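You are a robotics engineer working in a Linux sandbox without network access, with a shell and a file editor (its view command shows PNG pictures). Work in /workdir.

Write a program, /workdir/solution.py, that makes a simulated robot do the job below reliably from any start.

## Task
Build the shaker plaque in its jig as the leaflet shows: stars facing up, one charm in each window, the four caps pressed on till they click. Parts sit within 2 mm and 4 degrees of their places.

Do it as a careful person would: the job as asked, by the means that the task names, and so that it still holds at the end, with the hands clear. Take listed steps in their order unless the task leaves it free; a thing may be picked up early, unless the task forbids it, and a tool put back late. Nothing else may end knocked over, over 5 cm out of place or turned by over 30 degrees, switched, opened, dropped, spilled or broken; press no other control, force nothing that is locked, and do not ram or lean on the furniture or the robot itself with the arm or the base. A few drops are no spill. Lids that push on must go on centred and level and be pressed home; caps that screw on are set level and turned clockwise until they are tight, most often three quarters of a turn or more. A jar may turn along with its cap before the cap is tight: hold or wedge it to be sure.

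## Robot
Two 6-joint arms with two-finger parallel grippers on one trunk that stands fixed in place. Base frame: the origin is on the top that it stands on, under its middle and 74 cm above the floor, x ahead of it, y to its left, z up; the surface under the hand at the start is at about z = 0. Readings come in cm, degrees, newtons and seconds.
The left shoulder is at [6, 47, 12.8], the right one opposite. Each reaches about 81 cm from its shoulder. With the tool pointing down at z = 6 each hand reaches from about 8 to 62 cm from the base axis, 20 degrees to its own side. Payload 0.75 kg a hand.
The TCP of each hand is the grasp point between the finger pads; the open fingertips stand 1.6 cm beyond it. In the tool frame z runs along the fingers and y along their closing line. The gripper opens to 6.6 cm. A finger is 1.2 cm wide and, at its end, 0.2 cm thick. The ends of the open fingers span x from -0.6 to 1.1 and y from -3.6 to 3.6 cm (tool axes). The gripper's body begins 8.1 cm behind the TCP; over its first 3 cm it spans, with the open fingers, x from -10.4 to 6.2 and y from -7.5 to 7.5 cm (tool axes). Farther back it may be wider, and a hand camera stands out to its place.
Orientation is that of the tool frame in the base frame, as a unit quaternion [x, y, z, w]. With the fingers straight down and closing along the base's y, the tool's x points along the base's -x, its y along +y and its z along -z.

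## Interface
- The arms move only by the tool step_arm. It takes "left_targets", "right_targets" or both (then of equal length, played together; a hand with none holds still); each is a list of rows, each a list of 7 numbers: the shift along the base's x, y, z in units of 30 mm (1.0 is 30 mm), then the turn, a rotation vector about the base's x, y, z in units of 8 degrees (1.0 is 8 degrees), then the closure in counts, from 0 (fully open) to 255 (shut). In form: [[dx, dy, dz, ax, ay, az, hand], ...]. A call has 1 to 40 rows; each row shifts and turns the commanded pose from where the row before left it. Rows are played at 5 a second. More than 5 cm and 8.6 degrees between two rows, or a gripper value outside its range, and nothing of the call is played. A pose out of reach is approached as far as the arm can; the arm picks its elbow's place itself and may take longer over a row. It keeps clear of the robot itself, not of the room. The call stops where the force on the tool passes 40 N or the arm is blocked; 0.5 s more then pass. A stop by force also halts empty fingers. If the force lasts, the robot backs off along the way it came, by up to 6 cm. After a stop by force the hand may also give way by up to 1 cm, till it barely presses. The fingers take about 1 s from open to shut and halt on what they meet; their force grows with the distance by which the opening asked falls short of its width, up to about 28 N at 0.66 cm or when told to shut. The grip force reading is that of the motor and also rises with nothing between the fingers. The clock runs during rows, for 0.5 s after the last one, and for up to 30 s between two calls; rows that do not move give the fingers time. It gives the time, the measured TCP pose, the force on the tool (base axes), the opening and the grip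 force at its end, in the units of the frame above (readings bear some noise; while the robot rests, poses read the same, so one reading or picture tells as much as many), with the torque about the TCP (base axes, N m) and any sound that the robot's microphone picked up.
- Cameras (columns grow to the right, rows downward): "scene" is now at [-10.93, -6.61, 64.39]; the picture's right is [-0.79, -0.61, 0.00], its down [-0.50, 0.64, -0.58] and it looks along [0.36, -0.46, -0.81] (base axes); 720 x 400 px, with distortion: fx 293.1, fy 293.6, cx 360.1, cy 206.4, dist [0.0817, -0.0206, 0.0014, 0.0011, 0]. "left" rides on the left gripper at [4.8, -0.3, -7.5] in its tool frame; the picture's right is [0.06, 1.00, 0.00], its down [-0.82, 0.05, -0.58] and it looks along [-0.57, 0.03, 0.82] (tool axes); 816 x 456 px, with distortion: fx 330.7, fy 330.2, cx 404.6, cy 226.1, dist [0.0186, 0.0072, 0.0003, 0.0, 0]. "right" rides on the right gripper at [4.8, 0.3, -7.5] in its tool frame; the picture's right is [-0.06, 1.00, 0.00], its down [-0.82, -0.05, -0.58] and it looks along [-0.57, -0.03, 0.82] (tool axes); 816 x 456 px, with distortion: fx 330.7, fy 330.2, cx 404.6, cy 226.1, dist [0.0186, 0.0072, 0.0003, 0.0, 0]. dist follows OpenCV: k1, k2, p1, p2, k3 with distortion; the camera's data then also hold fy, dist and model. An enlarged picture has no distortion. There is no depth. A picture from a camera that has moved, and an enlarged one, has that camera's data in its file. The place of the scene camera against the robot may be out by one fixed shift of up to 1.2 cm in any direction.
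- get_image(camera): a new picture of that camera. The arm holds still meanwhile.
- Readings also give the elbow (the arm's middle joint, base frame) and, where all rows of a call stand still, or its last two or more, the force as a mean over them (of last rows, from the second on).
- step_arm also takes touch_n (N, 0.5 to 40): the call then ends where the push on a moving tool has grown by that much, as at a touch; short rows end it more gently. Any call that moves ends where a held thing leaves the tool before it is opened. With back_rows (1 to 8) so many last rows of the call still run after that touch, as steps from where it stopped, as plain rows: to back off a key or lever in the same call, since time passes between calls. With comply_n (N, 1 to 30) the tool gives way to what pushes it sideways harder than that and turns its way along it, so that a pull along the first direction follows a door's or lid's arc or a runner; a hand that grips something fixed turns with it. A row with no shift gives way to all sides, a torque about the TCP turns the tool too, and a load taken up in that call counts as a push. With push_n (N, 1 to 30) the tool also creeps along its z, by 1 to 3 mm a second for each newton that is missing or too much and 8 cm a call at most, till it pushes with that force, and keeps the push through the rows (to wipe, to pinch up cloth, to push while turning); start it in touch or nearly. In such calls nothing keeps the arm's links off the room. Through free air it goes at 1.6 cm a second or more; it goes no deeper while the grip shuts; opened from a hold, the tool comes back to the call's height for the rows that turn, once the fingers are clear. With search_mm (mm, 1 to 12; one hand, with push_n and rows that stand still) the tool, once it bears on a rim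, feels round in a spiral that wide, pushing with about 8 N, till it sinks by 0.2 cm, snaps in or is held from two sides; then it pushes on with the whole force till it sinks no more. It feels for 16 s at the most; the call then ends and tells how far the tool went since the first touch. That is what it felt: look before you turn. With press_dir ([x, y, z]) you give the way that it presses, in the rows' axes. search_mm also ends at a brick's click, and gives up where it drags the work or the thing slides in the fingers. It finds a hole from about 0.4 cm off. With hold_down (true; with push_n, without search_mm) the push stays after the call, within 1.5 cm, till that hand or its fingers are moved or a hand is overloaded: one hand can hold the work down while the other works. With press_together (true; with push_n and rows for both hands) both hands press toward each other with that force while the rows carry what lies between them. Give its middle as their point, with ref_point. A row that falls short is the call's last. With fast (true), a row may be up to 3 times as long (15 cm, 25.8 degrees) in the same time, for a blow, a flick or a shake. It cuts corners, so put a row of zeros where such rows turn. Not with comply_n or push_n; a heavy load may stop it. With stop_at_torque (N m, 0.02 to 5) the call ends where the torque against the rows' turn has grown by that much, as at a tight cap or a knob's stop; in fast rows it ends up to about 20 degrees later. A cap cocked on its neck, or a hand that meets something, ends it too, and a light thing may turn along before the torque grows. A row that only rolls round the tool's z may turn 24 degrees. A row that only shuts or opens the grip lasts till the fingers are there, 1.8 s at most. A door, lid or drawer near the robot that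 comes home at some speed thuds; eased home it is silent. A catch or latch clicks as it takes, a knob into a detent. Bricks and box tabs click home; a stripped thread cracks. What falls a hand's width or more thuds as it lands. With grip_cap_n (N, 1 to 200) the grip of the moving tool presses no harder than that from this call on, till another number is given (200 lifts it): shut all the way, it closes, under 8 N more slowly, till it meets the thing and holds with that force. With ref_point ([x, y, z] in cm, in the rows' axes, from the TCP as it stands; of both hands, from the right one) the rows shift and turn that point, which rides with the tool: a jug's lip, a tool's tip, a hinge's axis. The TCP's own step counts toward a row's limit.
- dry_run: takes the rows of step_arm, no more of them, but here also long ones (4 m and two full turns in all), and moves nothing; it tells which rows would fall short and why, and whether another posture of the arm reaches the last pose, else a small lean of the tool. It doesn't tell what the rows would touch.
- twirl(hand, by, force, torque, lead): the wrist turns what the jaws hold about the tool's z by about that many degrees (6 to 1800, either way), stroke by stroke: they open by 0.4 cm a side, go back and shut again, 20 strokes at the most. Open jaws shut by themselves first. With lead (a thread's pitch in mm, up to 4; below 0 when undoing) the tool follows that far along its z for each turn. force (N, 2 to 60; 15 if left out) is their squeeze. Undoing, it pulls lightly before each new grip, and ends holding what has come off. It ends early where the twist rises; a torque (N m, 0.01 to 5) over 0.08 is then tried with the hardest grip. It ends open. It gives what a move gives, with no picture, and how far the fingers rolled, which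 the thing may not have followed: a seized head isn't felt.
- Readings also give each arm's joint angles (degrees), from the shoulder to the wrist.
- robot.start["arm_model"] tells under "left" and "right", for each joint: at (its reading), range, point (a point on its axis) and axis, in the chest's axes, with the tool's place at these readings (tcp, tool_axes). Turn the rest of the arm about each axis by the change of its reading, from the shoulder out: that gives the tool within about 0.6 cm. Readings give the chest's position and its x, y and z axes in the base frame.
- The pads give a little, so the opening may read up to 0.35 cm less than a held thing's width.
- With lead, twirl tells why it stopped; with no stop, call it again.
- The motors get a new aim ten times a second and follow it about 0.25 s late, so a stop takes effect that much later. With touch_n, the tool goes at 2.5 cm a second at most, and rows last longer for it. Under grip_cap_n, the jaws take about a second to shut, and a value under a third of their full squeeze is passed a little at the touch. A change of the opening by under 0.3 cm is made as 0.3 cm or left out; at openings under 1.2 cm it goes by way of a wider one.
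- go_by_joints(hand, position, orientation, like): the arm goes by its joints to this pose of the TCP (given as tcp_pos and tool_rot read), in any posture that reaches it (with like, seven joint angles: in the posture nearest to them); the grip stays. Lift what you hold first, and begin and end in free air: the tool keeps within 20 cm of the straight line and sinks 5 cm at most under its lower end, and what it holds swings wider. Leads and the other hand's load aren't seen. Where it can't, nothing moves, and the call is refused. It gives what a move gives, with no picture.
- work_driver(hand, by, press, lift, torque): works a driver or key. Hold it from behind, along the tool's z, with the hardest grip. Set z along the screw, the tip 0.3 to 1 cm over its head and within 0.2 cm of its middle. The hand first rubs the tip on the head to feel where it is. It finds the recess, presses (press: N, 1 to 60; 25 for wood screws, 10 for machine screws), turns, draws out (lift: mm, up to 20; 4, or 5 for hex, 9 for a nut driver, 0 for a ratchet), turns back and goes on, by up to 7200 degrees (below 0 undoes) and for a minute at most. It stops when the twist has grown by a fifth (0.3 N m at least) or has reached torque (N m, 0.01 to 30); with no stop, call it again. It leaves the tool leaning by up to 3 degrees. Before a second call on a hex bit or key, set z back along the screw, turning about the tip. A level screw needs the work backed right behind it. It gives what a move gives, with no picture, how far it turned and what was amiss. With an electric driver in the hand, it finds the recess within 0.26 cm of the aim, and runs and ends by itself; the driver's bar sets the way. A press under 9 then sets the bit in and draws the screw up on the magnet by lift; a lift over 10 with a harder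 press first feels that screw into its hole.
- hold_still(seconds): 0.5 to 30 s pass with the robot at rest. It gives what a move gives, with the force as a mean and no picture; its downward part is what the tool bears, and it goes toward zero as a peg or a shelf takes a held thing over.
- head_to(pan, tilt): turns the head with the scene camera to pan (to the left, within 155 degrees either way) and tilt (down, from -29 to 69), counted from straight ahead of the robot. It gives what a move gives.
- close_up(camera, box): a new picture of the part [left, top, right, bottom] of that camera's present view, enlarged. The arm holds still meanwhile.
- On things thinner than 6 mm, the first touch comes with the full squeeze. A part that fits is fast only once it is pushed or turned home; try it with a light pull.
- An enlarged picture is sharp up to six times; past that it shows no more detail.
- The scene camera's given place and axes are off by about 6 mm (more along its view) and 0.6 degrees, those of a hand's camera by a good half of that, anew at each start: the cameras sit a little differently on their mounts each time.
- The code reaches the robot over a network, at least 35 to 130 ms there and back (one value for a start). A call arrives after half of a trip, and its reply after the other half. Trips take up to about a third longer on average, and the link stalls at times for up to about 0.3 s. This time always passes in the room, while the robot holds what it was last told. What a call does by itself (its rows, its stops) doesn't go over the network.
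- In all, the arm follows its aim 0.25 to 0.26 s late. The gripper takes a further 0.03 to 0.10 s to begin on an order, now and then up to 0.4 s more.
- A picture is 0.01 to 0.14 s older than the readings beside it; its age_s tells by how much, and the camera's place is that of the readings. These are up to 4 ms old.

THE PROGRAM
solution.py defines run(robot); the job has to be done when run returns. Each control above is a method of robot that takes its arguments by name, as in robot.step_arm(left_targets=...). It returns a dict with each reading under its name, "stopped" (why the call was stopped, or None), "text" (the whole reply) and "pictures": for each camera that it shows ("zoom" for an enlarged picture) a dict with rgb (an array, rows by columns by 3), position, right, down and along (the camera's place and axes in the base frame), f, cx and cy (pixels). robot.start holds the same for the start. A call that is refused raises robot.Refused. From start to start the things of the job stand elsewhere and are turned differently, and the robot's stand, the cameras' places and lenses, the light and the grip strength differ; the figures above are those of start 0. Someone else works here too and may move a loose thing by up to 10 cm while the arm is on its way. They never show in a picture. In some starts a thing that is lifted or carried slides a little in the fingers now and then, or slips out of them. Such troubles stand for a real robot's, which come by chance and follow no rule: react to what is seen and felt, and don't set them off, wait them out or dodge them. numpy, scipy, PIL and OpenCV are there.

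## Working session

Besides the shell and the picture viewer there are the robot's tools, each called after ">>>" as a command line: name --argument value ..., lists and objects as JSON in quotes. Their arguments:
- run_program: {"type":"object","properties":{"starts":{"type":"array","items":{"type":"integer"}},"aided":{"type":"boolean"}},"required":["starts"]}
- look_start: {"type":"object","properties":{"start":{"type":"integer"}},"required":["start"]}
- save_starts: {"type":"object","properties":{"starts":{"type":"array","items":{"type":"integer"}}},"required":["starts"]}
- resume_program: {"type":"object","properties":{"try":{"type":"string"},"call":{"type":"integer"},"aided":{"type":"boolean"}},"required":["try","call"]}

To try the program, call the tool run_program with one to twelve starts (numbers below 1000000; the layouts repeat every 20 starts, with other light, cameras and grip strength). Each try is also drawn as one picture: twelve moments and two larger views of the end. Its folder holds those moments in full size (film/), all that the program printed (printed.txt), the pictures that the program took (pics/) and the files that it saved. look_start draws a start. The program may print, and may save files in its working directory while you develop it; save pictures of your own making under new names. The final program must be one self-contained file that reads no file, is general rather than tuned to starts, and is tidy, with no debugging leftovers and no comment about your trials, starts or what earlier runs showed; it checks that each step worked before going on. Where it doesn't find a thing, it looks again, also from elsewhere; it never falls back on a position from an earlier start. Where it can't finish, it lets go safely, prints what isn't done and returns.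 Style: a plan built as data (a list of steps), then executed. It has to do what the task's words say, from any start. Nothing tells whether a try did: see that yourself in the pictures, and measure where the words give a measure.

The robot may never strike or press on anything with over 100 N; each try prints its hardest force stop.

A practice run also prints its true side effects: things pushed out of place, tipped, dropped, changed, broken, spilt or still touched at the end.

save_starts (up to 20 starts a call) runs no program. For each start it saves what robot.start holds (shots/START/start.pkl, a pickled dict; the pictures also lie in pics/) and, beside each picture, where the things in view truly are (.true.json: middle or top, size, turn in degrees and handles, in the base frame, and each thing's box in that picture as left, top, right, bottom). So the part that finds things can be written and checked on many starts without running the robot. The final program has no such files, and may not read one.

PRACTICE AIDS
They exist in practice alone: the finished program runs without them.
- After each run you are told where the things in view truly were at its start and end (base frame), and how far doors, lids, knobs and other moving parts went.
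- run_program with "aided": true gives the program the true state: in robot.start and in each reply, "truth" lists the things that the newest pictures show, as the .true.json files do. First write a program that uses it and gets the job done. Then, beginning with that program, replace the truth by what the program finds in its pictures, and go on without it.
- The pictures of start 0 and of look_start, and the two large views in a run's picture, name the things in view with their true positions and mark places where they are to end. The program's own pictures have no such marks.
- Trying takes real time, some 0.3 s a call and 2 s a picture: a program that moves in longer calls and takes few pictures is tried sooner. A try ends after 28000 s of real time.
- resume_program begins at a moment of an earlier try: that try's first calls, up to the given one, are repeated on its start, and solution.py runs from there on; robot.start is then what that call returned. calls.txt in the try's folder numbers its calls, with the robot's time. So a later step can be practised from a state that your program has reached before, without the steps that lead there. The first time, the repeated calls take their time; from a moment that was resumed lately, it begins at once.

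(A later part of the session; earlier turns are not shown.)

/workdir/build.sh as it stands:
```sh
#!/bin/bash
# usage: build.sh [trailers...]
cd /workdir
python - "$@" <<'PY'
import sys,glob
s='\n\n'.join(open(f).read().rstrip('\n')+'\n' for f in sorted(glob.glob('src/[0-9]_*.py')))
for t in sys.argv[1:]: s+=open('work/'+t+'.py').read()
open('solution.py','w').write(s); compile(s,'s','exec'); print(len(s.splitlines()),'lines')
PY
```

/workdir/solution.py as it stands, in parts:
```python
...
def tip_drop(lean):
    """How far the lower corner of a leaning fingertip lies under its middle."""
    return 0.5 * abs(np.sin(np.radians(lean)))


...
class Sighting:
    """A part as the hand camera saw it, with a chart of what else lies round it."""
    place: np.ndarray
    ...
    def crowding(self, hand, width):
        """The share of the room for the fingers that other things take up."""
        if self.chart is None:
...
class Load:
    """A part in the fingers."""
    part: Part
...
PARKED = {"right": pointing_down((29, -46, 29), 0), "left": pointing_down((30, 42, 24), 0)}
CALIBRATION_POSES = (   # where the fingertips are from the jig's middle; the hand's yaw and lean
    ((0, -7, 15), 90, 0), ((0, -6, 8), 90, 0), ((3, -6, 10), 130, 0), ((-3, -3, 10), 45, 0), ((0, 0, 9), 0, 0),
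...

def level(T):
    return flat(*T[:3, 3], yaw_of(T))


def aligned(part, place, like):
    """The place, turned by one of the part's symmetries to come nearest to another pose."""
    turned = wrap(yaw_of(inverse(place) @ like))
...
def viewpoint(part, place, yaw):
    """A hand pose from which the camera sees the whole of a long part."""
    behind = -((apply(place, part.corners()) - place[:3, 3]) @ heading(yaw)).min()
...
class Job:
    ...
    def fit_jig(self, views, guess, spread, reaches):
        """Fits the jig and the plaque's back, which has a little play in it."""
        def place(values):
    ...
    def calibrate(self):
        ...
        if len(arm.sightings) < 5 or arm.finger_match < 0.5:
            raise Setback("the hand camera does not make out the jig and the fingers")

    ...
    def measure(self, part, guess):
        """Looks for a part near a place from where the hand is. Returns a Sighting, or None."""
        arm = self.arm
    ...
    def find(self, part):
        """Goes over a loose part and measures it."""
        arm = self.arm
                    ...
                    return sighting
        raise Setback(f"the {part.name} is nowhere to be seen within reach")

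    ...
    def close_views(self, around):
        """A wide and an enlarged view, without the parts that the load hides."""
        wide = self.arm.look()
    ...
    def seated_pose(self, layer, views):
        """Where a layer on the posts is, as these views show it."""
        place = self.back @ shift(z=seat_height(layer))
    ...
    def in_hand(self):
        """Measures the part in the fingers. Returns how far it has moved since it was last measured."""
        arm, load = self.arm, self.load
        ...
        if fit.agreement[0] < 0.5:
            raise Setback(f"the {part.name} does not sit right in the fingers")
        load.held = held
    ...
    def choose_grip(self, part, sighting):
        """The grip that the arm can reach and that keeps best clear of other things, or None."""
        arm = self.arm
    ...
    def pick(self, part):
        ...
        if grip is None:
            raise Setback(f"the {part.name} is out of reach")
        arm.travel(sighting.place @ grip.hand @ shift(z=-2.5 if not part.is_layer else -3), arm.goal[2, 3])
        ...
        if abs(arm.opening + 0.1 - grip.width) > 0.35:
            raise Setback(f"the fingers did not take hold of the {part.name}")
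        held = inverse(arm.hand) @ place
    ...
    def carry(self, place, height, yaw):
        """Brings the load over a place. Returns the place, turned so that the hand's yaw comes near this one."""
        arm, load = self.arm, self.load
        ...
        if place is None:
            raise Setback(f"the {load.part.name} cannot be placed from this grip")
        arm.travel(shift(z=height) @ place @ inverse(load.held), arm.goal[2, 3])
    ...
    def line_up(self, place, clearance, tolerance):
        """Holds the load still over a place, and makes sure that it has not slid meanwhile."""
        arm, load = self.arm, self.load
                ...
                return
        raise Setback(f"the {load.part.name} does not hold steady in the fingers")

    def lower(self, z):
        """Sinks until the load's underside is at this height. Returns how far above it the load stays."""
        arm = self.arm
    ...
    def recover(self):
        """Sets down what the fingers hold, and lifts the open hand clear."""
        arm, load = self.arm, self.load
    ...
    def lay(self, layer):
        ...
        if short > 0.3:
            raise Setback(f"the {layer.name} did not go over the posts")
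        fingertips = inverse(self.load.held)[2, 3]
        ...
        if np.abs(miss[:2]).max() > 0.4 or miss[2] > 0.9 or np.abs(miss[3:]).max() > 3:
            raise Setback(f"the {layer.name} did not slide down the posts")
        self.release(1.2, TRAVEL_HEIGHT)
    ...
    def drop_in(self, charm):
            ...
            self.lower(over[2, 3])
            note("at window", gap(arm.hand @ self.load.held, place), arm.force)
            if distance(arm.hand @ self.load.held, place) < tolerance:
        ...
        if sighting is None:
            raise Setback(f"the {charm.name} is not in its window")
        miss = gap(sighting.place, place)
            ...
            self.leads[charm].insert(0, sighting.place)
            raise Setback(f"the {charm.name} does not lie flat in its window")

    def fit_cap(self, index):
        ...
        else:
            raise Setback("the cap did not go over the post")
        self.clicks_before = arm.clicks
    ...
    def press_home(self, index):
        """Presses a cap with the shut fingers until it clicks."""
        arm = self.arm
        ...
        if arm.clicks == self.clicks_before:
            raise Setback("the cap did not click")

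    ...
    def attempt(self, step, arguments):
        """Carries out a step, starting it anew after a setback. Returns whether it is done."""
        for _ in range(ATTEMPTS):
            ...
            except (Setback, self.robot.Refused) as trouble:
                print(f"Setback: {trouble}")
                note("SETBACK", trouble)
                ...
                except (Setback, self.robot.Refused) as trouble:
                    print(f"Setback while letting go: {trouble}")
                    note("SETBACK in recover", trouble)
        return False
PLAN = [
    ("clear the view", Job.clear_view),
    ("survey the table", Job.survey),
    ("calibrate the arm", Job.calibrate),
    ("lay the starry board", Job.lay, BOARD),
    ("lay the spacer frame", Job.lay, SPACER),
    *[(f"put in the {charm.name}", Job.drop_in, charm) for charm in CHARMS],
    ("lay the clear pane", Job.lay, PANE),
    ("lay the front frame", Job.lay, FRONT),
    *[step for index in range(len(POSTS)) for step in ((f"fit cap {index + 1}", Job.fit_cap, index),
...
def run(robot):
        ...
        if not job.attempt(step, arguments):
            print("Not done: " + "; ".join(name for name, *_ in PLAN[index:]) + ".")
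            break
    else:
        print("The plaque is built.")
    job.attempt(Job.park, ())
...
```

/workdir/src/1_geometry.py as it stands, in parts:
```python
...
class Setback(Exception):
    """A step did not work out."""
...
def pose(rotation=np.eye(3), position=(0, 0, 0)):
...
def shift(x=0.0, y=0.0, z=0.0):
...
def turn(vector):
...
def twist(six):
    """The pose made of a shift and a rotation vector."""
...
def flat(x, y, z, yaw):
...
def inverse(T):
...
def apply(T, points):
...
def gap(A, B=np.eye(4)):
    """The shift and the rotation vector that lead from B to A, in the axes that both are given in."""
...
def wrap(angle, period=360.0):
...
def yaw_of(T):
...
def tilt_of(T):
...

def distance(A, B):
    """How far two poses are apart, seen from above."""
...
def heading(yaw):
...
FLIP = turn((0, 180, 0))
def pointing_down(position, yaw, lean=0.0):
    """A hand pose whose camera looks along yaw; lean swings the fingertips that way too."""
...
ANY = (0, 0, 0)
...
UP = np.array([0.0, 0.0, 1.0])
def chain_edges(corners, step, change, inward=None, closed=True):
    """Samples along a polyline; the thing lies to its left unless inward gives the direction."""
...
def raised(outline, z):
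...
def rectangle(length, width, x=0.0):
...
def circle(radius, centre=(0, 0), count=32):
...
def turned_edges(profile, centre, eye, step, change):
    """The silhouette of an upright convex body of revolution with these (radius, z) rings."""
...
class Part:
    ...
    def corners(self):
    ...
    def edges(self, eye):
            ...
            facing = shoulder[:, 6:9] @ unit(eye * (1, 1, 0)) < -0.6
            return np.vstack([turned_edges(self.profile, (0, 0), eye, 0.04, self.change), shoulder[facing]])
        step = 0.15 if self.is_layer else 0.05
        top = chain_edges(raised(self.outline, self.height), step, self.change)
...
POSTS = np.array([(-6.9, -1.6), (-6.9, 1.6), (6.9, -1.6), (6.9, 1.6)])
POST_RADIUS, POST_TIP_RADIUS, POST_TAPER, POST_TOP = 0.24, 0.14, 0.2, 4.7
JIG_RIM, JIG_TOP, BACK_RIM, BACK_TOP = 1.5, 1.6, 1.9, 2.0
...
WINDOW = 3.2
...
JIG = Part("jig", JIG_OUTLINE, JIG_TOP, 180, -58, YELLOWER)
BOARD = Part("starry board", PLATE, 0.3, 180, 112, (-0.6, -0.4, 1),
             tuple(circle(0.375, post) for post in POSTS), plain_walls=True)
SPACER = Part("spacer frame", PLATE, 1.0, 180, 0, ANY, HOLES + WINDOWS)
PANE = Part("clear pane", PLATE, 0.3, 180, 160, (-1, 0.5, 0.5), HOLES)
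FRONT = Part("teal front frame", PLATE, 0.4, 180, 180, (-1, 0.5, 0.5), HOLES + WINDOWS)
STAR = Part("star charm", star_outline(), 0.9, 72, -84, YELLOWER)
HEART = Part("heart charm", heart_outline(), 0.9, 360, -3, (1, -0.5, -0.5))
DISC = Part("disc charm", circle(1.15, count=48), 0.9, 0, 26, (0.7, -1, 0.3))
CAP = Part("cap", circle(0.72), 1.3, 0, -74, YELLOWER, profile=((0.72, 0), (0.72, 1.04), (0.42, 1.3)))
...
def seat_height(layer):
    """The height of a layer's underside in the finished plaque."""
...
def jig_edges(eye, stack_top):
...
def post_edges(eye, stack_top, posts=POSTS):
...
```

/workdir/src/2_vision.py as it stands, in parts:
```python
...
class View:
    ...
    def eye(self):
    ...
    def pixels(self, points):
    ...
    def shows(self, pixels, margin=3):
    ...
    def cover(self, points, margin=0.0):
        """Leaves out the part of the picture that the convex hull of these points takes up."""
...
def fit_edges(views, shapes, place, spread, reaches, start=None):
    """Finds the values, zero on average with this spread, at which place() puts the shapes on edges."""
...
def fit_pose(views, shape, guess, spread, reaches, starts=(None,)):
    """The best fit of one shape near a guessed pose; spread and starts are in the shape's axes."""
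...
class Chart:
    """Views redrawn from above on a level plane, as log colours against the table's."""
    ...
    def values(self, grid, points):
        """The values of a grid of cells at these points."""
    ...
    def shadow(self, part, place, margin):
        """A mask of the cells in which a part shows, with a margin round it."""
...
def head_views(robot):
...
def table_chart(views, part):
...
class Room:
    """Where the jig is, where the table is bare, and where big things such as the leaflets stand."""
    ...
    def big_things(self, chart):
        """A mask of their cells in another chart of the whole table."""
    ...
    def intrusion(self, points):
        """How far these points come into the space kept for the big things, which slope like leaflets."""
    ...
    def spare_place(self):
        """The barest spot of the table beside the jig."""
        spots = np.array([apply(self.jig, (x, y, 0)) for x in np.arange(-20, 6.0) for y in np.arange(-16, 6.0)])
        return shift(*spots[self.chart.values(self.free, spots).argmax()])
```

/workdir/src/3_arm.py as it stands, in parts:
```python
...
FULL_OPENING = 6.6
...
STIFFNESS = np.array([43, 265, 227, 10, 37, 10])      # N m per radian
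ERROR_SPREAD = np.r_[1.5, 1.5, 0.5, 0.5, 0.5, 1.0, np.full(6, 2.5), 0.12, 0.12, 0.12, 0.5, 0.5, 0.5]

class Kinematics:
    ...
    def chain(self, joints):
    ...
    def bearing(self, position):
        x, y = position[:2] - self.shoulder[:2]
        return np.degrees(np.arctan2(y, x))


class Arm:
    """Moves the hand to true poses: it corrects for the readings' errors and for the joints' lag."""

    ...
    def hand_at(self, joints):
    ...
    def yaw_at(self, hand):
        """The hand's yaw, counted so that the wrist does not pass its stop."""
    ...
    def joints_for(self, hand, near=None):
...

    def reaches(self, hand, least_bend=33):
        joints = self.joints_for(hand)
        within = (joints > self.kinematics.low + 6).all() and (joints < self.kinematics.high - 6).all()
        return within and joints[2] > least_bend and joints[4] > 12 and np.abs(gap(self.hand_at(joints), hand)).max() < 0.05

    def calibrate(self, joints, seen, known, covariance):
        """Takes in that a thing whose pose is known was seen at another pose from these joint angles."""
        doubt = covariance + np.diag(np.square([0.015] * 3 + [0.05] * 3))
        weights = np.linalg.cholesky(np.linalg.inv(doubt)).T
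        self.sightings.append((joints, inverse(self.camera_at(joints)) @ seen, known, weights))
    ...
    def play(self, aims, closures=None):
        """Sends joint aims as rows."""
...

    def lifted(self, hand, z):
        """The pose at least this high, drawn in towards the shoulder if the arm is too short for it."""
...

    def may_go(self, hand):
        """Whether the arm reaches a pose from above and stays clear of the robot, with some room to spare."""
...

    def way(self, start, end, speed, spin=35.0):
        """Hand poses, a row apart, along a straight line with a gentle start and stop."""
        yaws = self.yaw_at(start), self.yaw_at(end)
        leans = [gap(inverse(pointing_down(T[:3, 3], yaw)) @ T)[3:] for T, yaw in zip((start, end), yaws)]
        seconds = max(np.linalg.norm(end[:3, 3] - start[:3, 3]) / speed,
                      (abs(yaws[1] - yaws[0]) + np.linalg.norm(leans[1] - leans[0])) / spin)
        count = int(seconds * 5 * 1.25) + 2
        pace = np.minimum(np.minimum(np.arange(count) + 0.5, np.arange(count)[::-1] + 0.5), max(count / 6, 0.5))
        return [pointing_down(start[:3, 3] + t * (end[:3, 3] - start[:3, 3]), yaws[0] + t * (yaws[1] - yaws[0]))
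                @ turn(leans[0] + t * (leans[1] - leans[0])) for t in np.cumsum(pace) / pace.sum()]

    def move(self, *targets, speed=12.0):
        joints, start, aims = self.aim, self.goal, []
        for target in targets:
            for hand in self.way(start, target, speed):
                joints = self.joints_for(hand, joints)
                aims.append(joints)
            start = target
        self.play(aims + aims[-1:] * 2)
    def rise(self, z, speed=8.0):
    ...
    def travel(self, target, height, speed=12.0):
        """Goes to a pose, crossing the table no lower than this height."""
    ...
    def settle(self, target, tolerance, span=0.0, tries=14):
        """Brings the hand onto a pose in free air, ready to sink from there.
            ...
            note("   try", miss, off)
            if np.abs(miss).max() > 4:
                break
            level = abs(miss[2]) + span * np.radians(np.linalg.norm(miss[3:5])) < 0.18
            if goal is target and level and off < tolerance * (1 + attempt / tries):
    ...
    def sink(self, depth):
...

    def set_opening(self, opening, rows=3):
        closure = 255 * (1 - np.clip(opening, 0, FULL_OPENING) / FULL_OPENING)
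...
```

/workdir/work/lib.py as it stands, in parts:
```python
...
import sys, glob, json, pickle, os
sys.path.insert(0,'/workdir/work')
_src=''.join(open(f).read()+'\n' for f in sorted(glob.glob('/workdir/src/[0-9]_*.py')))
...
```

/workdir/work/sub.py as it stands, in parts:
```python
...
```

```bash
cd /workdir; cp -r src work/src_016; python - <<'E'
import sys; sys.path.insert(0,'work')
from sub import sub
sub('src/3_arm.py',[
('''ERROR_SPREAD =''','''ELBOW_ROOM = 5.5        # how far the elbow may lean out to the side, where the wall is
ERROR_SPREAD ='''),
('''        x, y = position[:2] - self.shoulder[:2]
        return np.degrees(np.arctan2(y, x))
''','''        x, y = position[:2] - self.shoulder[:2]
        return np.degrees(np.arctan2(y, x))

    def radius(self, position):
        return np.linalg.norm(position[:2] - self.shoulder[:2])
'''),
(('    def reaches(self','    def calibrate(self'),'''    def reaches(self, hand, least_bend=33):
        kinematics, joints = self.kinematics, self.joints_for(hand)
        elbow = kinematics.chain(joints)[0][2]
        return ((joints > kinematics.low + 6).all() and (joints < kinematics.high - 6).all()
                and joints[2] > least_bend and joints[4] > 12
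                and abs(elbow[1]) < abs(kinematics.shoulder[1]) + ELBOW_ROOM
                and np.abs(gap(self.hand_at(joints), hand)).max() < 0.05)

'''),
(('    def lifted(self','    def may_go('),'''    def lifted(self, hand, z=0.0):
        """The pose at least this high, moved towards the middle of the arm's range if it is out of reach."""
        hand = shift(z=max(z - hand[2, 3], 0)) @ hand
        outward = heading(self.kinematics.bearing(hand[:3, 3]))
        while not 30 < (radius := self.kinematics.radius(hand[:3, 3])) < 45 and not self.reaches(hand, 28):
            hand = shift(*outward * np.sign(38 - radius)) @ hand
        return hand

'''),
(('    def way(self','    def move(self'),'''    def way(self, start, end, speed, spin=35.0):
        """Hand poses, a row apart, with a gentle start and stop, in a straight line that bends round the arm's foot."""
        ends = start[:3, 3], end[:3, 3]
        yaws = self.yaw_at(start), self.yaw_at(end)
        leans = [gap(inverse(pointing_down(T[:3, 3], yaw)) @ T)[3:] for T, yaw in zip((start, end), yaws)]
        seconds = max(np.linalg.norm(ends[1] - ends[0]) / speed,
                      (abs(yaws[1] - yaws[0]) + np.linalg.norm(leans[1] - leans[0])) / spin)
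        count = int(seconds * 5 * 1.25) + 2
        pace = np.minimum(np.minimum(np.arange(count) + 0.5, np.arange(count)[::-1] + 0.5), max(count / 6, 0.5))
        nearest = min(24, *map(self.kinematics.radius, ends))
        poses = []
        for share in np.cumsum(pace) / pace.sum():
            position, yaw, lean = (a + share * (b - a) for a, b in (ends, yaws, leans))
            position += max(nearest - self.kinematics.radius(position), 0) * heading(self.kinematics.bearing(position))
            poses.append(pointing_down(position, yaw) @ turn(lean))
        return poses

'''),
('''            if np.abs(miss).max() > 4:
                break
''','''            if np.abs(miss).max() > 4 or (miss[2] > 0.15 and self.force[2] > 6):
                raise Setback("something is in the way of the hand")
'''),
('''    def set_opening(self''','''    def drag(self, change):
        """Slides the fingertips, which bear lightly on something, by this level change of pose."""
        level = np.array([1, 1, 0, 0, 0, 1])
        start, goal, rest = self.hand, self.goal, self.aim
        wanted, asked = gap(change @ start, start) * level, np.zeros(6)

        def aim_at(offset):
            return self.joints_for(shift(*offset[:3]) @ pose(turn(offset[3:])[:3, :3] @ goal[:3, :3], goal[:3, 3]), rest)

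        for _ in range(12):
            left = wanted - gap(self.hand, start) * level
            note("   drag", left, asked, self.force, self.hand[2, 3])
            if np.linalg.norm(left[:2]) < 0.05 and abs(left[5]) < 1:
                break
            asked += left * min(0.7, 0.35 / (np.linalg.norm(left[:2]) + 1e-6), 12 / (abs(left[5]) + 1e-6))
            if np.linalg.norm(asked[:2] - wanted[:2] + left[:2]) > 1.5:
                break
            self.play([aim_at(asked)] * 2)
        self.play([aim_at(gap(self.hand, start) * level)] * 2)

    def set_opening(self'''),
])
sub('src/1_geometry.py',[
('''def distance(A, B):''','''def level(T):
    return flat(*T[:3, 3], yaw_of(T))


def distance(A, B):'''),
])
E
cat > src/4_job.py <<'E'
# ---------------------------------------------------------------- the plaque in its jig

CHARMS = {STAR: -4, HEART: 0, DISC: 4}      # where each one's window is along the plaque
POST_PLAY = (-0.1, -0.05, 0, 0.05, 0.1)


class Plaque:
    """What has been built so far."""

    def __init__(self, jig):
        self.jig = self.back = jig
        self.layers = []
        self.caps = []

    @property
    def top(self):
        return BACK_TOP + sum(layer.height for layer in self.layers)

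    def seat(self, layer):
        return self.back @ shift(z=seat_height(layer))

    def ground(self, points, margin=0.0):
        """The height of the table, the jig or the plaque under these points; margin widens all that stands up."""
        x, y = np.abs(apply(inverse(self.back), points)[:, :2]).T
        z = np.where((x < 10 + margin) & (y < 4 + margin), JIG_TOP, 0.0)
        z[(x < 8 + margin) & (y < 2.5 + margin)] = self.top
        if self.layers[-1:] in ([SPACER], [FRONT]):
            z[np.maximum(np.minimum(x, np.abs(x - 4)), y) < WINDOW / 2 - margin] -= self.layers[-1].height
        z[np.hypot(x - POSTS[-1, 0], y - POSTS[-1, 1]) < POST_RADIUS + margin] = POST_TOP
        for cap in self.caps:
            z[np.linalg.norm(points[:, :2] - cap[:2, 3], axis=1) < CAP.radius + margin] = self.top + CAP.height
        return z

    def clash(self, points):
        """How deep these points go into the table, the jig or the plaque."""
        return max((self.ground(points, 0.1) - points[:, 2]).max(), 0)

    def may_bear(self, part, place, slack):
        """Whether a loose part could lie like this."""
        middle = apply(place, [(0, 0, part.height / 2)])
        if middle[0, 2] < self.ground(middle, -0.5)[0] - slack:
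            return False
        lowest = apply(place, part.corners())[:, 2].min()
        return lowest > -slack and (part.is_layer or lowest < self.ground(middle, part.radius + 0.3)[0] + slack)

    def fit(self, views, guess, spread, reaches):
        """Fits the jig and the plaque's back, which has a little play in it."""
        def place(values):
            jig = guess @ twist(values[:6])
            return [jig, jig @ flat(values[6], values[7], 0, values[8])]

        shapes = [lambda eye: jig_edges(eye, self.top), lambda eye: post_edges(eye, self.top)]
        return fit_edges(views, shapes, place, np.r_[spread, 0.05, 0.05, 0.3], reaches)

    def seated_pose(self, layer, views):
        """Where a layer on the posts is, as these views show it."""
        fit = fit_pose(views, layer.edges, self.seat(layer), (0.2, 0.2, 0.1, 0.15, 0.15, 0.4),
                       (0.35, 0.22, 0.12, 0.06))
        note("seated", fit.agreement, fit.values)
        return fit.poses[0] if fit.agreement[0] > 0.5 else self.seat(layer)

    def post_tip(self, index, views):
        """The tip of a post, as a wide and an enlarged view show it."""
        post = self.seated_pose(FRONT, views) @ shift(*POSTS[index], -seat_height(FRONT))
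        fit = fit_pose(views[1:], lambda eye: post_edges(eye, self.top, [(0, 0)]), post,
                       (0.1, 0.1, 0.01, 0.01, 0.01, 0.01), (0.06, 0.04, 0.03),
                       [(x, y, 0, 0, 0, 0) for x in POST_PLAY for y in POST_PLAY])
        note("post", fit.agreement, fit.values)
        return (fit.poses[0] if fit.agreement[0] > 0.6 else post) @ shift(z=POST_TOP)

    def is_seated(self, layer, sighting):
        miss = gap(aligned(layer, sighting.place, self.seat(layer)), self.seat(layer))
        note("laid", miss)
        if np.abs(miss[:2]).max() > 0.5 or miss[2] > 0.25 or np.abs(miss[3:]).max() > 2:
            return False
        rims = apply(self.back, [(x, y, 0) for x in np.arange(-6, 6.1, 0.5) for y in (-2.05, 2.05)])
        note("tint", np.median(sighting.chart.values(sighting.chart.red, rims)))
        return layer is not PANE or np.median(sighting.chart.values(sighting.chart.red, rims)) < -0.02


def aligned(part, place, like):
    """The place, turned by one of the part's symmetries to come nearest to another pose."""
    turned = wrap(yaw_of(inverse(place) @ like))
    return place @ turn((0, 0, part.symmetry * round(turned / part.symmetry) if part.symmetry else turned))


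def tumbles(part):
    """The ways in which a dropped part may have turned about its middle."""
    if part.is_layer:
        turns = [(roll, pitch, 0) for roll in (0, -22, 22, -45, 45) for pitch in (0, -8, 8)]
    elif part is CAP:
        turns = [(0, 0, 0), (180, 0, 0)] + [90 * heading(yaw) for yaw in range(0, 360, 30)]
    else:
        turns = [(0, 0, 0)] + [22 * heading(yaw) for yaw in range(0, 360, 45)]
    return [shift(z=part.height / 2) @ turn(vector) @ shift(z=-part.height / 2) for vector in turns]


# ---------------------------------------------------------------- grips

@dataclass(eq=False)
class Grip:
    """A way to hold a part."""
    width: float
    hand: np.ndarray    # the hand's pose in the part's axes
    cost: float = 0.0

    @property
    def opening(self):
        return min(self.width + 1.6, FULL_OPENING)


def tip_drop(lean):
    """How far the lower corner of a leaning fingertip lies under its middle."""
    return 0.5 * abs(np.sin(np.radians(lean)))


LEANS = (0, 10, 20, 30, 42, -10, -20)
ROUND = range(0, 360, 15)
ACROSS = [Grip(5.0, pointing_down((0, 0, 0.05), yaw)) for yaw in (0, 180)]
GRIPS = {
    BOARD: ACROSS,
    SPACER: [Grip(4.8, pointing_down((0, 0, 0.4), yaw, lean)) for yaw in (-90, 90) for lean in (0, -10, -20)],
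    PANE: ACROSS,
    FRONT: ACROSS,
    STAR: [Grip(2.25, pointing_down(0.165 * heading(yaw + 90) + 0.55 * UP, yaw + flip, lean))
           for yaw in range(0, 360, 72) for flip in (0, 180) for lean in LEANS],
    HEART: [Grip(2.08, pointing_down((0, 0, 0.55), yaw, lean)) for yaw in (0, 180) for lean in LEANS]
           + [Grip(2.3, pointing_down((0, 0.4, 0.55), yaw, lean), 60) for yaw in (-90, 90) for lean in LEANS],
    DISC: [Grip(2.3, pointing_down((0, 0, 0.55), yaw, lean)) for yaw in ROUND for lean in LEANS],
    CAP: [Grip(1.44, pointing_down((0, 0, depth + tip_drop(lean)), yaw, lean), cost)
          for yaw in ROUND for lean in LEANS for depth, cost in ((0.15, 0), (0.55, 50))],
}
GRIPPER_BODY = np.array([(x, side * y, z) for side in (-1, 1)
                         for x, y, z in ((0, 7.5, -9.7), (-10.4, 3, -9.7), (6.2, 3, -9.7), (0, 5.8, -5))])
FINGER_ROOM = np.array([(x, y, 0) for x in np.linspace(-1.1, 0.9, 6) for y in np.linspace(0.3, 2, 6)])


def is_toppled(place):
    return tilt_of(place) > 50


def toppled_grips(place):
    """Grips on a cap that is not upright; the cheap ones lean so that the wrist can then stand it up."""
    middle = apply(place, (0, 0, 0.55))
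    to_top = np.degrees(np.arctan2(place[1, 2], place[0, 2]))
    if tilt_of(place) > 135:
        choices = [(2 * CAP.radius, yaw, lean, 0) for yaw in ROUND for lean in LEANS]
    else:
        choices = ([(2 * CAP.radius, 0, lean, 8 * (lean + 20)) for lean in LEANS]
                   + [(2 * CAP.radius, 180, lean, 6 * (42 - lean)) for lean in LEANS]
                   + [(CAP.height, yaw, lean, 300) for yaw in (-90, 90) for lean in LEANS])
    return [Grip(width, inverse(place) @ pointing_down(middle, to_top + yaw, lean) @ shift(z=0.3), cost)
            for width, yaw, lean, cost in choices]


def gripper_points(width, opening):
    """Points of the gripper's body, and of the space that the fingers sweep between these openings."""
    finger = np.array([(x, y, -h) for h in (0, 0.4, 0.8, 1.3, 2, 3, 4)
                       for x in np.linspace(-0.5 - 0.4 * h, 0.5 + 0.19 * h, 5)
                       for y in np.linspace(width / 2 + 0.11 * h, opening / 2 + 0.2 + 0.46 * h, 5)])
    return np.vstack([finger, finger * (1, -1, 1), GRIPPER_BODY])


@dataclass
class Sighting:
    """A part as the hand camera saw it, with a chart of what else lies round it."""
    place: np.ndarray
    views: list = None
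    chart: Chart = None
    clutter: np.ndarray = None

    def crowding(self, hand, width):
        """The share of the room for the fingers that other things take up."""
        if self.chart is None:
            return 0.0
        finger = FINGER_ROOM + (0, width / 2, 0)
        return self.chart.values(self.clutter, apply(hand, np.vstack([finger, finger * (1, -1, 1)]))).mean()


@dataclass
class Load:
    """A part in the fingers."""
    part: Part
    grip: Grip
    held: np.ndarray        # its pose in the hand's frame
    origin: np.ndarray      # where it was picked up


# ---------------------------------------------------------------- the job

TRAVEL_HEIGHT = 8.0
CARRY_HEIGHT = POST_TOP + 1.5
PARKED = {"right": pointing_down((29, -46, 29), 0), "left": pointing_down((30, 42, 24), 0)}
CALIBRATION_POSES = (   # where the fingertips are from the jig's middle; the hand's yaw and lean
    ((0, -7, 15), 90, 0), ((0, -6, 8), 90, 0), ((3, -6, 10), 130, 0), ((-3, -3, 10), 45, 0), ((0, 0, 9), 0, 0),
    ((-4, 0, 14), 0, 15), ((0, 7, 9), -70, 0),
)
LOOKOUTS = ((28, -30, 90), (24, -24, 0), (28, -45, 0), (22, -14, 90), (34, -12, 45), (18, -26, 90), (32, -40, -45),
            (34, -18, 170), (30, -12, -70))
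OTHER_HEIGHTS = (0.0, 0.7, 1.5, 2.3, 3.2, 4.0, 4.7)
ATTEMPTS = 6


def viewpoint(part, place, yaw):
    """A hand pose from which the camera sees the whole of a long part."""
    behind = -((apply(place, part.corners()) - place[:3, 3]) @ heading(yaw)).min()
    height = max(TRAVEL_HEIGHT, place[2, 3] + 6)
    return pointing_down(place[:3, 3] * (1, 1, 0) - max(behind - 3.8, 0) * heading(yaw) + height * UP, yaw)


class Job:
    def __init__(self, robot):
        self.robot = robot
        self.arm = Arm(robot, "right")
        self.room = self.plaque = None
        self.leads = {}         # for each part, the places at which it may lie
        self.load = None
        self.clicks_before = 0

    # -- getting ready

    def clear_view(self):
        left = Arm(self.robot, "left")
        if left.hand[1, 3] < 30:
            left.move(PARKED["left"], speed=15)
        self.park()

    def park(self):
        self.arm.travel(PARKED["right"], 16, speed=16)

    def survey(self):
        views = head_views(self.robot)
        self.room = Room(views)
        self.plaque = Plaque(self.room.jig)
        for part in GRIPS:
            self.leads[part] = self.spot(views, part, len(POSTS) if part is CAP else 1)

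    def calibrate(self):
        arm, jig = self.arm, self.plaque.jig
        for offset, yaw, lean in CALIBRATION_POSES:
            arm.travel(pointing_down(jig[:3, 3] + offset, yaw, lean), TRAVEL_HEIGHT)
            view = arm.look(find_fingers=True)
            chart = Chart([view], jig[:2, 3] - 16, jig[:2, 3] + 16, JIG_TOP, 5)
            _, guess = chart.find(JIG, yaw_of(jig) + np.arange(-10, 11, 2))[0]
            fit = self.plaque.fit([view], guess, (0.7, 0.7, 0.7, 3, 3, 3), (1.2, 0.8, 0.5, 0.3, 0.15, 0.1))
            note("calib", fit.agreement, gap(fit.poses[0], jig), fit.values[6:], arm.finger_match)
            if fit.agreement[0] > 0.5:
                arm.calibrate(view.joints, fit.poses[0], jig, np.linalg.inv(fit.information)[:6, :6])
        note("errors", arm.errors)
        if len(arm.sightings) < 5 or arm.finger_match < 0.6:
            raise Setback("the hand camera does not make out the jig and the fingers")

    # -- looking at parts

    def lookalikes(self, chart, part):
        """A mask of the cells taken up by known things that could pass for a loose part."""
        mask = np.zeros(chart.seen.shape, bool)
        if part is CAP:
            for other, places in ((CAP, self.plaque.caps), (STAR, self.leads[STAR])):
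                for place in places:
                    mask |= chart.shadow(other, place, 0.3)
        return mask

    def spot(self, views, part, count):
        """The places at which a part most likely shows in these views of the table."""
        chart = table_chart(views, part)
        found = chart.find(part, count=count, ignore=self.room.big_things(chart) | self.lookalikes(chart, part))
        note("spot", part.name, [(round(s, 2), T[:2, 3].round(1).tolist(), round(yaw_of(T))) for s, T in found])
        likely = max(0.12 if part.is_layer else 0.3, 0.5 * found[0][0])
        return [place for score, place in found if score > likely]

    def measure(self, part, guess):
        """Looks for a part near a place from where the hand is. Returns a Sighting, or None."""
        arm = self.arm
        wide = arm.look()
        reach = part.radius + (4 if part.is_layer else 3)

        def by_colour(z):
            chart = Chart([wide], guess[:2, 3] - reach, guess[:2, 3] + reach, z + part.height,
                          6 if part.is_layer else 16)
            return chart, *chart.find(part, ignore=self.lookalikes(chart, part))[0]

        def by_edges(starts, spread):
            fits = [fit_pose(views[-1:], part.edges, T, spread, (0.5, 0.3, 0.15, 0.08, 0.04)) for T in starts]
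            return [fit for fit in fits if self.plaque.may_bear(part, fit.poses[0], 0.4)]

        chart, score, seen = by_colour(guess[2, 3])
        if score < 0.05:
            return None
        views = [wide] if part.is_layer else [wide, arm.zoom(wide, apply(seen, part.corners() * 1.8))]
        fits = by_edges([seen, guess], (0.3, 0.3, 0.165, 0.3, 0.3, 4))
        if not any(fit.agreement[0] > 0.78 for fit in fits):
            starts = [seen @ tumble for seen in (by_colour(z)[2] for z in OTHER_HEIGHTS) for tumble in tumbles(part)]
            others = by_edges([T for T in starts if self.plaque.may_bear(part, T, 0.8)], (0.4, 0.4, 0.5, 9, 9, 6))
            fits += [fit for fit in others if all(fit.agreement[0] > plain.agreement[0] + 0.06 for plain in fits)]
        fit = max(fits, key=lambda fit: fit.agreement[0], default=None)
        if fit: note("measure", part.name, score, fit.agreement, len(fits), fit.poses[0][:3, 3], yaw_of(fit.poses[0]), tilt_of(fit.poses[0]))
        if fit is None or fit.agreement[0] < 0.6:
            return None
        place = fit.poses[0]
        place = aligned(part, level(place) if tilt_of(place) < 2 else place, guess)
        clutter = chart.seen & ((chart.vividness > 0.15) | (chart.light > 0.3)) & ~chart.shadow(part, place, 0.3)
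        return Sighting(place, views, chart, clutter & ~chart.shadow(JIG, self.plaque.jig, 0.3))

    def scout(self, part, x, y, yaw):
        """The places at which the hand camera sees a part from high over the table, the nearest first."""
        self.arm.travel(self.arm.lifted(pointing_down((x, y, 17), yaw)), TRAVEL_HEIGHT)
        ahead = shift(x, y) @ shift(*7 * heading(yaw))
        return sorted(self.spot([self.arm.look()], part, 3 if part is CAP else 1), key=lambda T: distance(T, ahead))

    def places_to_look(self, part):
        """Yields where a part may be: where it was last seen, round there, as the head sees it, anywhere."""
        leads = self.leads[part]
        while leads:
            last = leads.pop(0)
            yield last
            yaw = self.arm.kinematics.bearing(last[:3, 3])
            yield from (T for T in self.scout(part, *(last[:3, 3] - 7 * heading(yaw))[:2], yaw) if distance(T, last) < 14)
        self.park()
        yield from self.spot(head_views(self.robot), part, 1 if part.is_layer else 4)
        for lookout in LOOKOUTS:
            yield from self.scout(part, *lookout)

    def go_and_measure(self, part, guess):
        arm = self.arm
        guess = guess if part.is_layer else level(guess)
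        grip = self.choose_grip(part, Sighting(level(guess)))
        if grip is None:
            return None
        hand = level(guess) @ grip.hand
        lookout = viewpoint(part, guess, arm.yaw_at(hand)) if part.is_layer else hand @ shift(z=-7.5)
        arm.travel(arm.lifted(lookout), TRAVEL_HEIGHT)
        return self.measure(part, guess)

    def find(self, part):
        """Goes over a loose part and measures it."""
        for guess in self.places_to_look(part):
            sighting = self.go_and_measure(part, guess)
            if sighting and part.is_layer and np.linalg.norm(gap(sighting.place, guess)[:3]) > 2:
                sighting = self.go_and_measure(part, sighting.place)
            if sighting:
                self.leads[part] = [sighting.place] + [T for T in self.leads[part] if distance(T, sighting.place) > 2]
                return sighting
        raise Setback(f"the {part.name} is nowhere to be seen within reach")

    def look_again(self, part):
        """Measures a part at the place where it was last seen or put."""
        sighting = self.measure(part, self.leads[part][0])
        if sighting is None:
            raise Setback(f"the {part.name} is not where it should be")
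        self.leads[part][0] = sighting.place
        return sighting

    def look_at_posts(self, yaw):
        arm, plaque = self.arm, self.plaque
        arm.travel(viewpoint(JIG, plaque.jig, yaw), TRAVEL_HEIGHT)
        wide = arm.look()
        ends = [apply(plaque.jig, raised(rectangle(5, 9, x), 3)) for x in (-8, 8)]
        views = [wide] + [arm.zoom(wide, end) for end in ends]
        fit = plaque.fit(views, plaque.jig, (0.1, 0.1, 0.1, 0.2, 0.2, 0.3), (0.3, 0.15, 0.08, 0.05))
        note("posts", fit.agreement, fit.values)
        if fit.agreement.min() > 0.4:
            plaque.back = fit.poses[1]

    def look_past_load(self, around):
        """A wide and an enlarged view, without the parts that the load hides."""
        wide = self.arm.look()
        views = [wide, self.arm.zoom(wide, around)]
        for view in views:
            view.cover(apply(view.hand @ self.load.held, self.load.part.corners()), 0.05)
        return views

    def in_hand(self):
        """Measures the part in the fingers. Returns how far it has moved since it was last measured."""
        arm, load = self.arm, self.load
        part = load.part
        wide = arm.look()
        guess = wide.hand @ load.held
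        if part.is_layer:
            spread = (0.3, 0.2, 0.15, 1.5, 2, 1.5)
            ends = [apply(guess, raised(rectangle(6, 6.5, x), 0)) for x in (-6, 6)]
            views = [wide] + [arm.zoom(wide, end) for end in ends if wide.shows(wide.pixels(end)).any()
                              and apply(inverse(wide.hand), end)[:, 0].mean() < 4]
        else:
            spread = (0.15, 0.15, 0.1, 1.5, 1.5, 0.01) if part is CAP else (0.15, 0.15, 0.08, 0.5, 0.5, 6)
            views = [arm.zoom(wide, apply(guess, part.corners() * 1.7))]

        def settled(fit):
            return fit.poses[0] if part.symmetry else aligned(part, fit.poses[0], guess)

        def moves(fit):
            return apply(settled(fit), part.corners()) - apply(guess, part.corners())

        reaches = (0.45, 0.25, 0.15, 0.08, 0.04)
        fits = [fit_pose(views, part.edges, guess, spread, reaches[first:]) for first in (0, 2)]
        if max(fit.agreement[0] for fit in fits) < 0.8:
            slid = [wide.hand @ twist((x, 0, z, 0, pitch, 0)) @ load.held
                    for x in (-0.5, 0, 0.5) for z in (0, 0.3) for pitch in (-24, -12, -5, 0, 5, 12, 24)]
            fits += [fit_pose(views, part.edges, T, 2 * np.array(spread), reaches) for T in slid]
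        fit = max(fits, key=lambda fit: fit.agreement[0] - 0.15 * np.abs(moves(fit)).max() / max(part.radius / 2, 1))
        note("in hand", part.name, fit.agreement, gap(settled(fit), guess), arm.opening)
        if fit.agreement[0] < 0.5:
            raise Setback(f"the {part.name} does not sit right in the fingers")
        load.held = inverse(wide.hand) @ settled(fit)
        return np.linalg.norm(moves(fit)[:, :2], axis=1).max()

    # -- handling parts

    def risk(self, hand, points):
        """A cost for the gripper's points coming near the leaflets or into the jig."""
        return 40 * self.room.intrusion(apply(hand, GRIPPER_BODY)) + 400 * self.plaque.clash(apply(hand, points))

    def choose_grip(self, part, sighting):
        """The grip that the arm can reach and that keeps best clear of other things, or None."""
        arm, place = self.arm, sighting.place
        liked = 45 if part.is_layer else arm.kinematics.bearing(place[:3, 3])
        grips = toppled_grips(place) if part is CAP and is_toppled(place) else GRIPS[part]
        swept = {width: gripper_points(width, opening) for width, opening in {(g.width, g.opening) for g in grips}}

        def cost(grip):
            hand = place @ grip.hand
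            crowding = 0 if part.is_layer else sighting.crowding(hand, grip.width)
            return (grip.cost + abs(wrap(arm.yaw_at(hand) - liked)) + 4 * tilt_of(hand @ FLIP) + 600 * crowding
                    + self.risk(hand, swept[grip.width] if sighting.chart else GRIPPER_BODY))

        from_above = [grip for grip in grips if tilt_of(place @ grip.hand @ FLIP) < 52]
        grip = next((grip for grip in sorted(from_above, key=cost) if arm.may_go(place @ grip.hand)), None)
        if grip: note("grip", arm.yaw_at(place @ grip.hand), tilt_of(place @ grip.hand @ FLIP), grip.width, "cost", cost(grip), "clash", self.plaque.clash(apply(place @ grip.hand, swept[grip.width])))
        return grip

    def pick(self, part, sighting):
        arm = self.arm
        grip = self.choose_grip(part, sighting)
        if grip is None:
            raise Setback(f"the {part.name} is out of reach")
        place = sighting.place
        above = arm.lifted(place @ grip.hand @ shift(z=-3 if part.is_layer else -2.5))
        arm.travel(above, min(arm.goal[2, 3], TRAVEL_HEIGHT + 1))
        if not part.is_layer:
            place = self.look_again(part).place
            if np.abs(gap(place, sighting.place)[:3]).max() > 1 or np.abs(gap(place, sighting.place)[3:]).max() > 25:
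                raise Setback(f"the {part.name} has moved")
        hand = place @ grip.hand
        if grip in ACROSS:
            hand = shift(z=-np.clip(hand[2, 3] - self.plaque.ground(hand[None, :3, 3], 1.5)[0] - 0.1, 0, 0.3)) @ hand
        hand = shift(z=min(self.plaque.clash(apply(hand, gripper_points(grip.width, grip.opening))), 0.2)) @ hand
        arm.set_opening(grip.opening)
        arm.settle(arm.over(hand, 0.9 if part is SPACER or is_toppled(place) else 0.6), 0.1, 3 * part.is_layer)
        arm.sink_to(hand[2, 3])
        note("at grip", gap(arm.hand, hand))
        arm.set_opening(0, 6)
        note("shut", arm.opening, arm.squeeze, gap(arm.hand, hand))
        if abs(arm.opening + 0.1 - grip.width) > 0.35:
            raise Setback(f"the fingers did not take hold of the {part.name}")
        held = inverse(arm.hand) @ place
        held[1, 3] = inverse(grip.hand)[1, 3]
        self.load = Load(part, grip, held, self.leads[part].pop(0))
        lowest = apply(place, part.corners())[:, 2].min()
        arm.rise(arm.goal[2, 3] + max(CARRY_HEIGHT - lowest, 1.5), speed=6)

    def carry(self, place, height, yaw):
        """Brings the load over a place. Returns the place, turned so that the hand's yaw comes near this one."""
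        arm, load = self.arm, self.load
        points = gripper_points(load.grip.width, load.grip.width + 1.2)

        def cost(place):
            hand = place @ inverse(load.held)
            return abs(wrap(arm.yaw_at(hand) - yaw)) + self.risk(hand, points if load.part is CAP else GRIPPER_BODY)

        places = sorted((place @ turn((0, 0, angle)) for angle in range(0, 360, load.part.symmetry or 15)), key=cost)
        place = next((T for T in places if arm.may_go(T @ inverse(load.held))), None)
        if place is None:
            raise Setback(f"the {load.part.name} cannot be placed from this grip")
        arm.travel(shift(z=height) @ place @ inverse(load.held), arm.goal[2, 3])
        self.in_hand()
        return place

    def line_up(self, place, clearance, tolerance):
        """Holds the load still over a place, and makes sure that it has not slid meanwhile."""
        arm, load = self.arm, self.load
        for _ in range(4):
            if tilt_of(arm.hand @ load.held) > 20:
                break
            arm.settle(arm.over(place @ inverse(load.held), clearance), tolerance, 7 * load.part.is_layer)
            if self.in_hand() < tolerance + 0.03:
                return
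        raise Setback(f"the {load.part.name} does not hold steady in the fingers")

    def lower(self, z):
        """Sinks until the load's underside is at this height. Returns how far above it the load stays."""
        arm = self.arm
        return arm.sink_to(arm.hand[2, 3] + z - (arm.hand @ self.load.held)[2, 3])

    def release(self, place, room, height):
        """Lets go of the load at a place, at first opening by this much only, and rises to a height."""
        arm, load = self.arm, self.load
        self.load = None
        self.leads[load.part].insert(0, place)
        arm.set_opening(load.grip.width + room, 5)
        arm.rise(height, speed=6)
        arm.set_opening(FULL_OPENING)

    def set_down(self):
        """Puts a layer back, and a small part on the bare table, as upright as the wrist allows."""
        arm, load = self.arm, self.load
        points = gripper_points(load.grip.width, load.grip.opening)
        if load.part.is_layer:
            place = aligned(load.part, level(load.origin), arm.hand @ load.held)
            if distance(place, self.plaque.jig) < 8:
                place = flat(*place[:2, 3], POST_TOP, yaw_of(place))
            hand = shift(z=0.05) @ place @ inverse(load.held)
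        else:
            bulk = np.vstack([points, apply(load.held, load.part.corners())])
            hands = [pointing_down(self.room.spare_place(), yaw, lean) for yaw in ROUND for lean in range(-24, 49, 6)]
            hands = [shift(z=0.1 - apply(T, bulk)[:, 2].min()) @ T for T in hands]
            hands.sort(key=lambda T: 5 * tilt_of(T @ load.held) + tilt_of(T @ FLIP) + self.risk(T, points)
                       + 0.2 * abs(arm.yaw_at(T) - arm.yaw_at(arm.goal)))
            hand = next(filter(arm.may_go, hands), hands[0])
        note("set down", hand[:3, 3], arm.yaw_at(hand), tilt_of(hand @ FLIP), tilt_of(hand @ load.held))
        arm.rise(CARRY_HEIGHT + 1.5, speed=4)
        arm.travel(shift(z=2) @ hand, CARRY_HEIGHT + 1.5)
        arm.settle(arm.over(hand, 0.5), 0.25)
        arm.sink_to(hand[2, 3])
        place = hand @ load.held
        self.release(place if load.part.is_layer else shift(*hand[:2, 3]), 1.6, TRAVEL_HEIGHT)

    def recover(self):
        """Sets down what the fingers hold, and lifts the open hand clear."""
        arm, load = self.arm, self.load
        arm.play([arm.aim] * 3)
        if load and arm.opening > 0.5:
            self.set_down()
        elif load:
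            place = level(arm.hand @ load.held)
            below = self.plaque.ground(place[None, :3, 3], 1.5 if load.part.is_layer else 0)[0]
            place[2, 3] = min(place[2, 3], POST_TOP) if below and load.part.is_layer else below
            self.leads[load.part].insert(0, place)
            self.load = None
        arm.set_opening(min(arm.opening + 1.2, FULL_OPENING) if arm.opening > 0.5 else 0)
        arm.rise(TRAVEL_HEIGHT)
        arm.set_opening(FULL_OPENING)

    # -- the leaflet's steps

    def lay(self, layer):
        """Threads a layer onto the posts, unless it has fallen into place."""
        arm, plaque = self.arm, self.plaque
        yaw = 0 if layer is SPACER else 90
        self.look_at_posts(yaw)
        sighting = self.find(layer)
        if not plaque.is_seated(layer, sighting):
            self.pick(layer, sighting)
            self.thread(yaw)
            arm.travel(viewpoint(layer, plaque.seat(layer), yaw), TRAVEL_HEIGHT)
            if not plaque.is_seated(layer, self.look_again(layer)):
                raise Setback(f"the {layer.name} does not lie flat")
        plaque.layers.append(layer)

    def thread(self, yaw):
        arm, load = self.arm, self.load
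        layer, seat = load.part, self.plaque.seat(load.part)
        entry = self.carry(self.plaque.back @ shift(z=POST_TOP - 0.1), 1.3, yaw)
        self.line_up(entry, 0.45, 0.06)
        short = self.lower(entry[2, 3] - 0.35)
        note("entered", short, gap(arm.hand @ load.held, entry), arm.force)
        if short > 0.3:
            raise Setback(f"the {layer.name} did not go over the posts")
        fingertips = inverse(load.held)[2, 3]
        lowest = seat[2, 3] + max(0.05 - fingertips, 0.1)
        arm.move(shift(z=lowest - entry[2, 3]) @ entry @ inverse(load.held), speed=2.5)
        self.in_hand()
        miss = gap(aligned(layer, arm.hand @ load.held, seat), seat)
        note("down", miss, arm.force)
        if np.abs(miss[:2]).max() > 0.4 or miss[2] > 0.9 or np.abs(miss[3:]).max() > 3:
            raise Setback(f"the {layer.name} did not slide down the posts")
        self.release(seat, 1.2, TRAVEL_HEIGHT)

    def put_in(self, charm):
        """Puts a charm into the middle of its window."""
        window = self.plaque.seat(SPACER) @ shift(CHARMS[charm])
        sighting = self.find(charm)
        if distance(sighting.place, window) > 2 or sighting.place[2, 3] > self.plaque.top - 0.2:
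            self.pick(charm, sighting)
            self.drop_into(window)
            sighting = self.look_again(charm)
        for _ in range(5):
            window = self.plaque.seated_pose(SPACER, sighting.views) @ shift(CHARMS[charm])
            place, window = sighting.place, aligned(charm, window, sighting.place)
            miss = gap(place, window)
            note("placed", miss, truth_near(place, "charm"))
            if np.linalg.norm(miss[:2]) > 2 or miss[2] > SPACER.height - 0.2:
                raise Setback(f"the {charm.name} is not in its window")
            lies_flat = miss[2] < 0.3 and tilt_of(place) < 8
            if lies_flat and np.linalg.norm(miss[:2]) < 0.16 and abs(miss[5]) < 3:
                return
            self.slide(charm, place, window)
            sighting = self.look_again(charm)
        if not lies_flat:
            raise Setback(f"the {charm.name} does not lie flat in its window")
        print(f"The {charm.name} lies in its window, but off the middle.")

    def drop_into(self, window):
        arm, load = self.arm, self.load
        place = self.carry(window, 3.6, arm.yaw_at(arm.goal))
        views = self.look_past_load(apply(window, raised(rectangle(7, 7), SPACER.height)))
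        place = self.plaque.seated_pose(SPACER, views) @ inverse(self.plaque.seat(SPACER)) @ place
        fingertips = inverse(load.held)[2, 3] - tip_drop(tilt_of(load.held @ FLIP))
        over = shift(z=SPACER.height - 0.05 - fingertips) @ place
        for tolerance in (0.08, 0.1, 0.12, np.inf):
            self.line_up(over, 0.85, 0.06)
            self.lower(over[2, 3])
            note("at window", gap(arm.hand @ load.held, place), arm.force)
            if distance(arm.hand @ load.held, place) < tolerance:
                break
            arm.sink(-1.1)
        self.release(place, 0.5, self.plaque.top + 3)

    def slide(self, charm, place, target):
        """Slides a charm to a target with the shut fingertips on its top."""
        arm = self.arm
        top = apply(place, (0, 0, charm.height))
        turning = np.clip(wrap(yaw_of(target) - yaw_of(place)), -60, 60)
        hand = pointing_down(top + (0, 0, tip_drop(tilt_of(place))), arm.kinematics.bearing(top) - turning / 2)
        arm.travel(shift(z=2.5) @ hand, TRAVEL_HEIGHT)
        arm.set_opening(0, 6)
        arm.settle(arm.over(hand, 0.5), 0.12)
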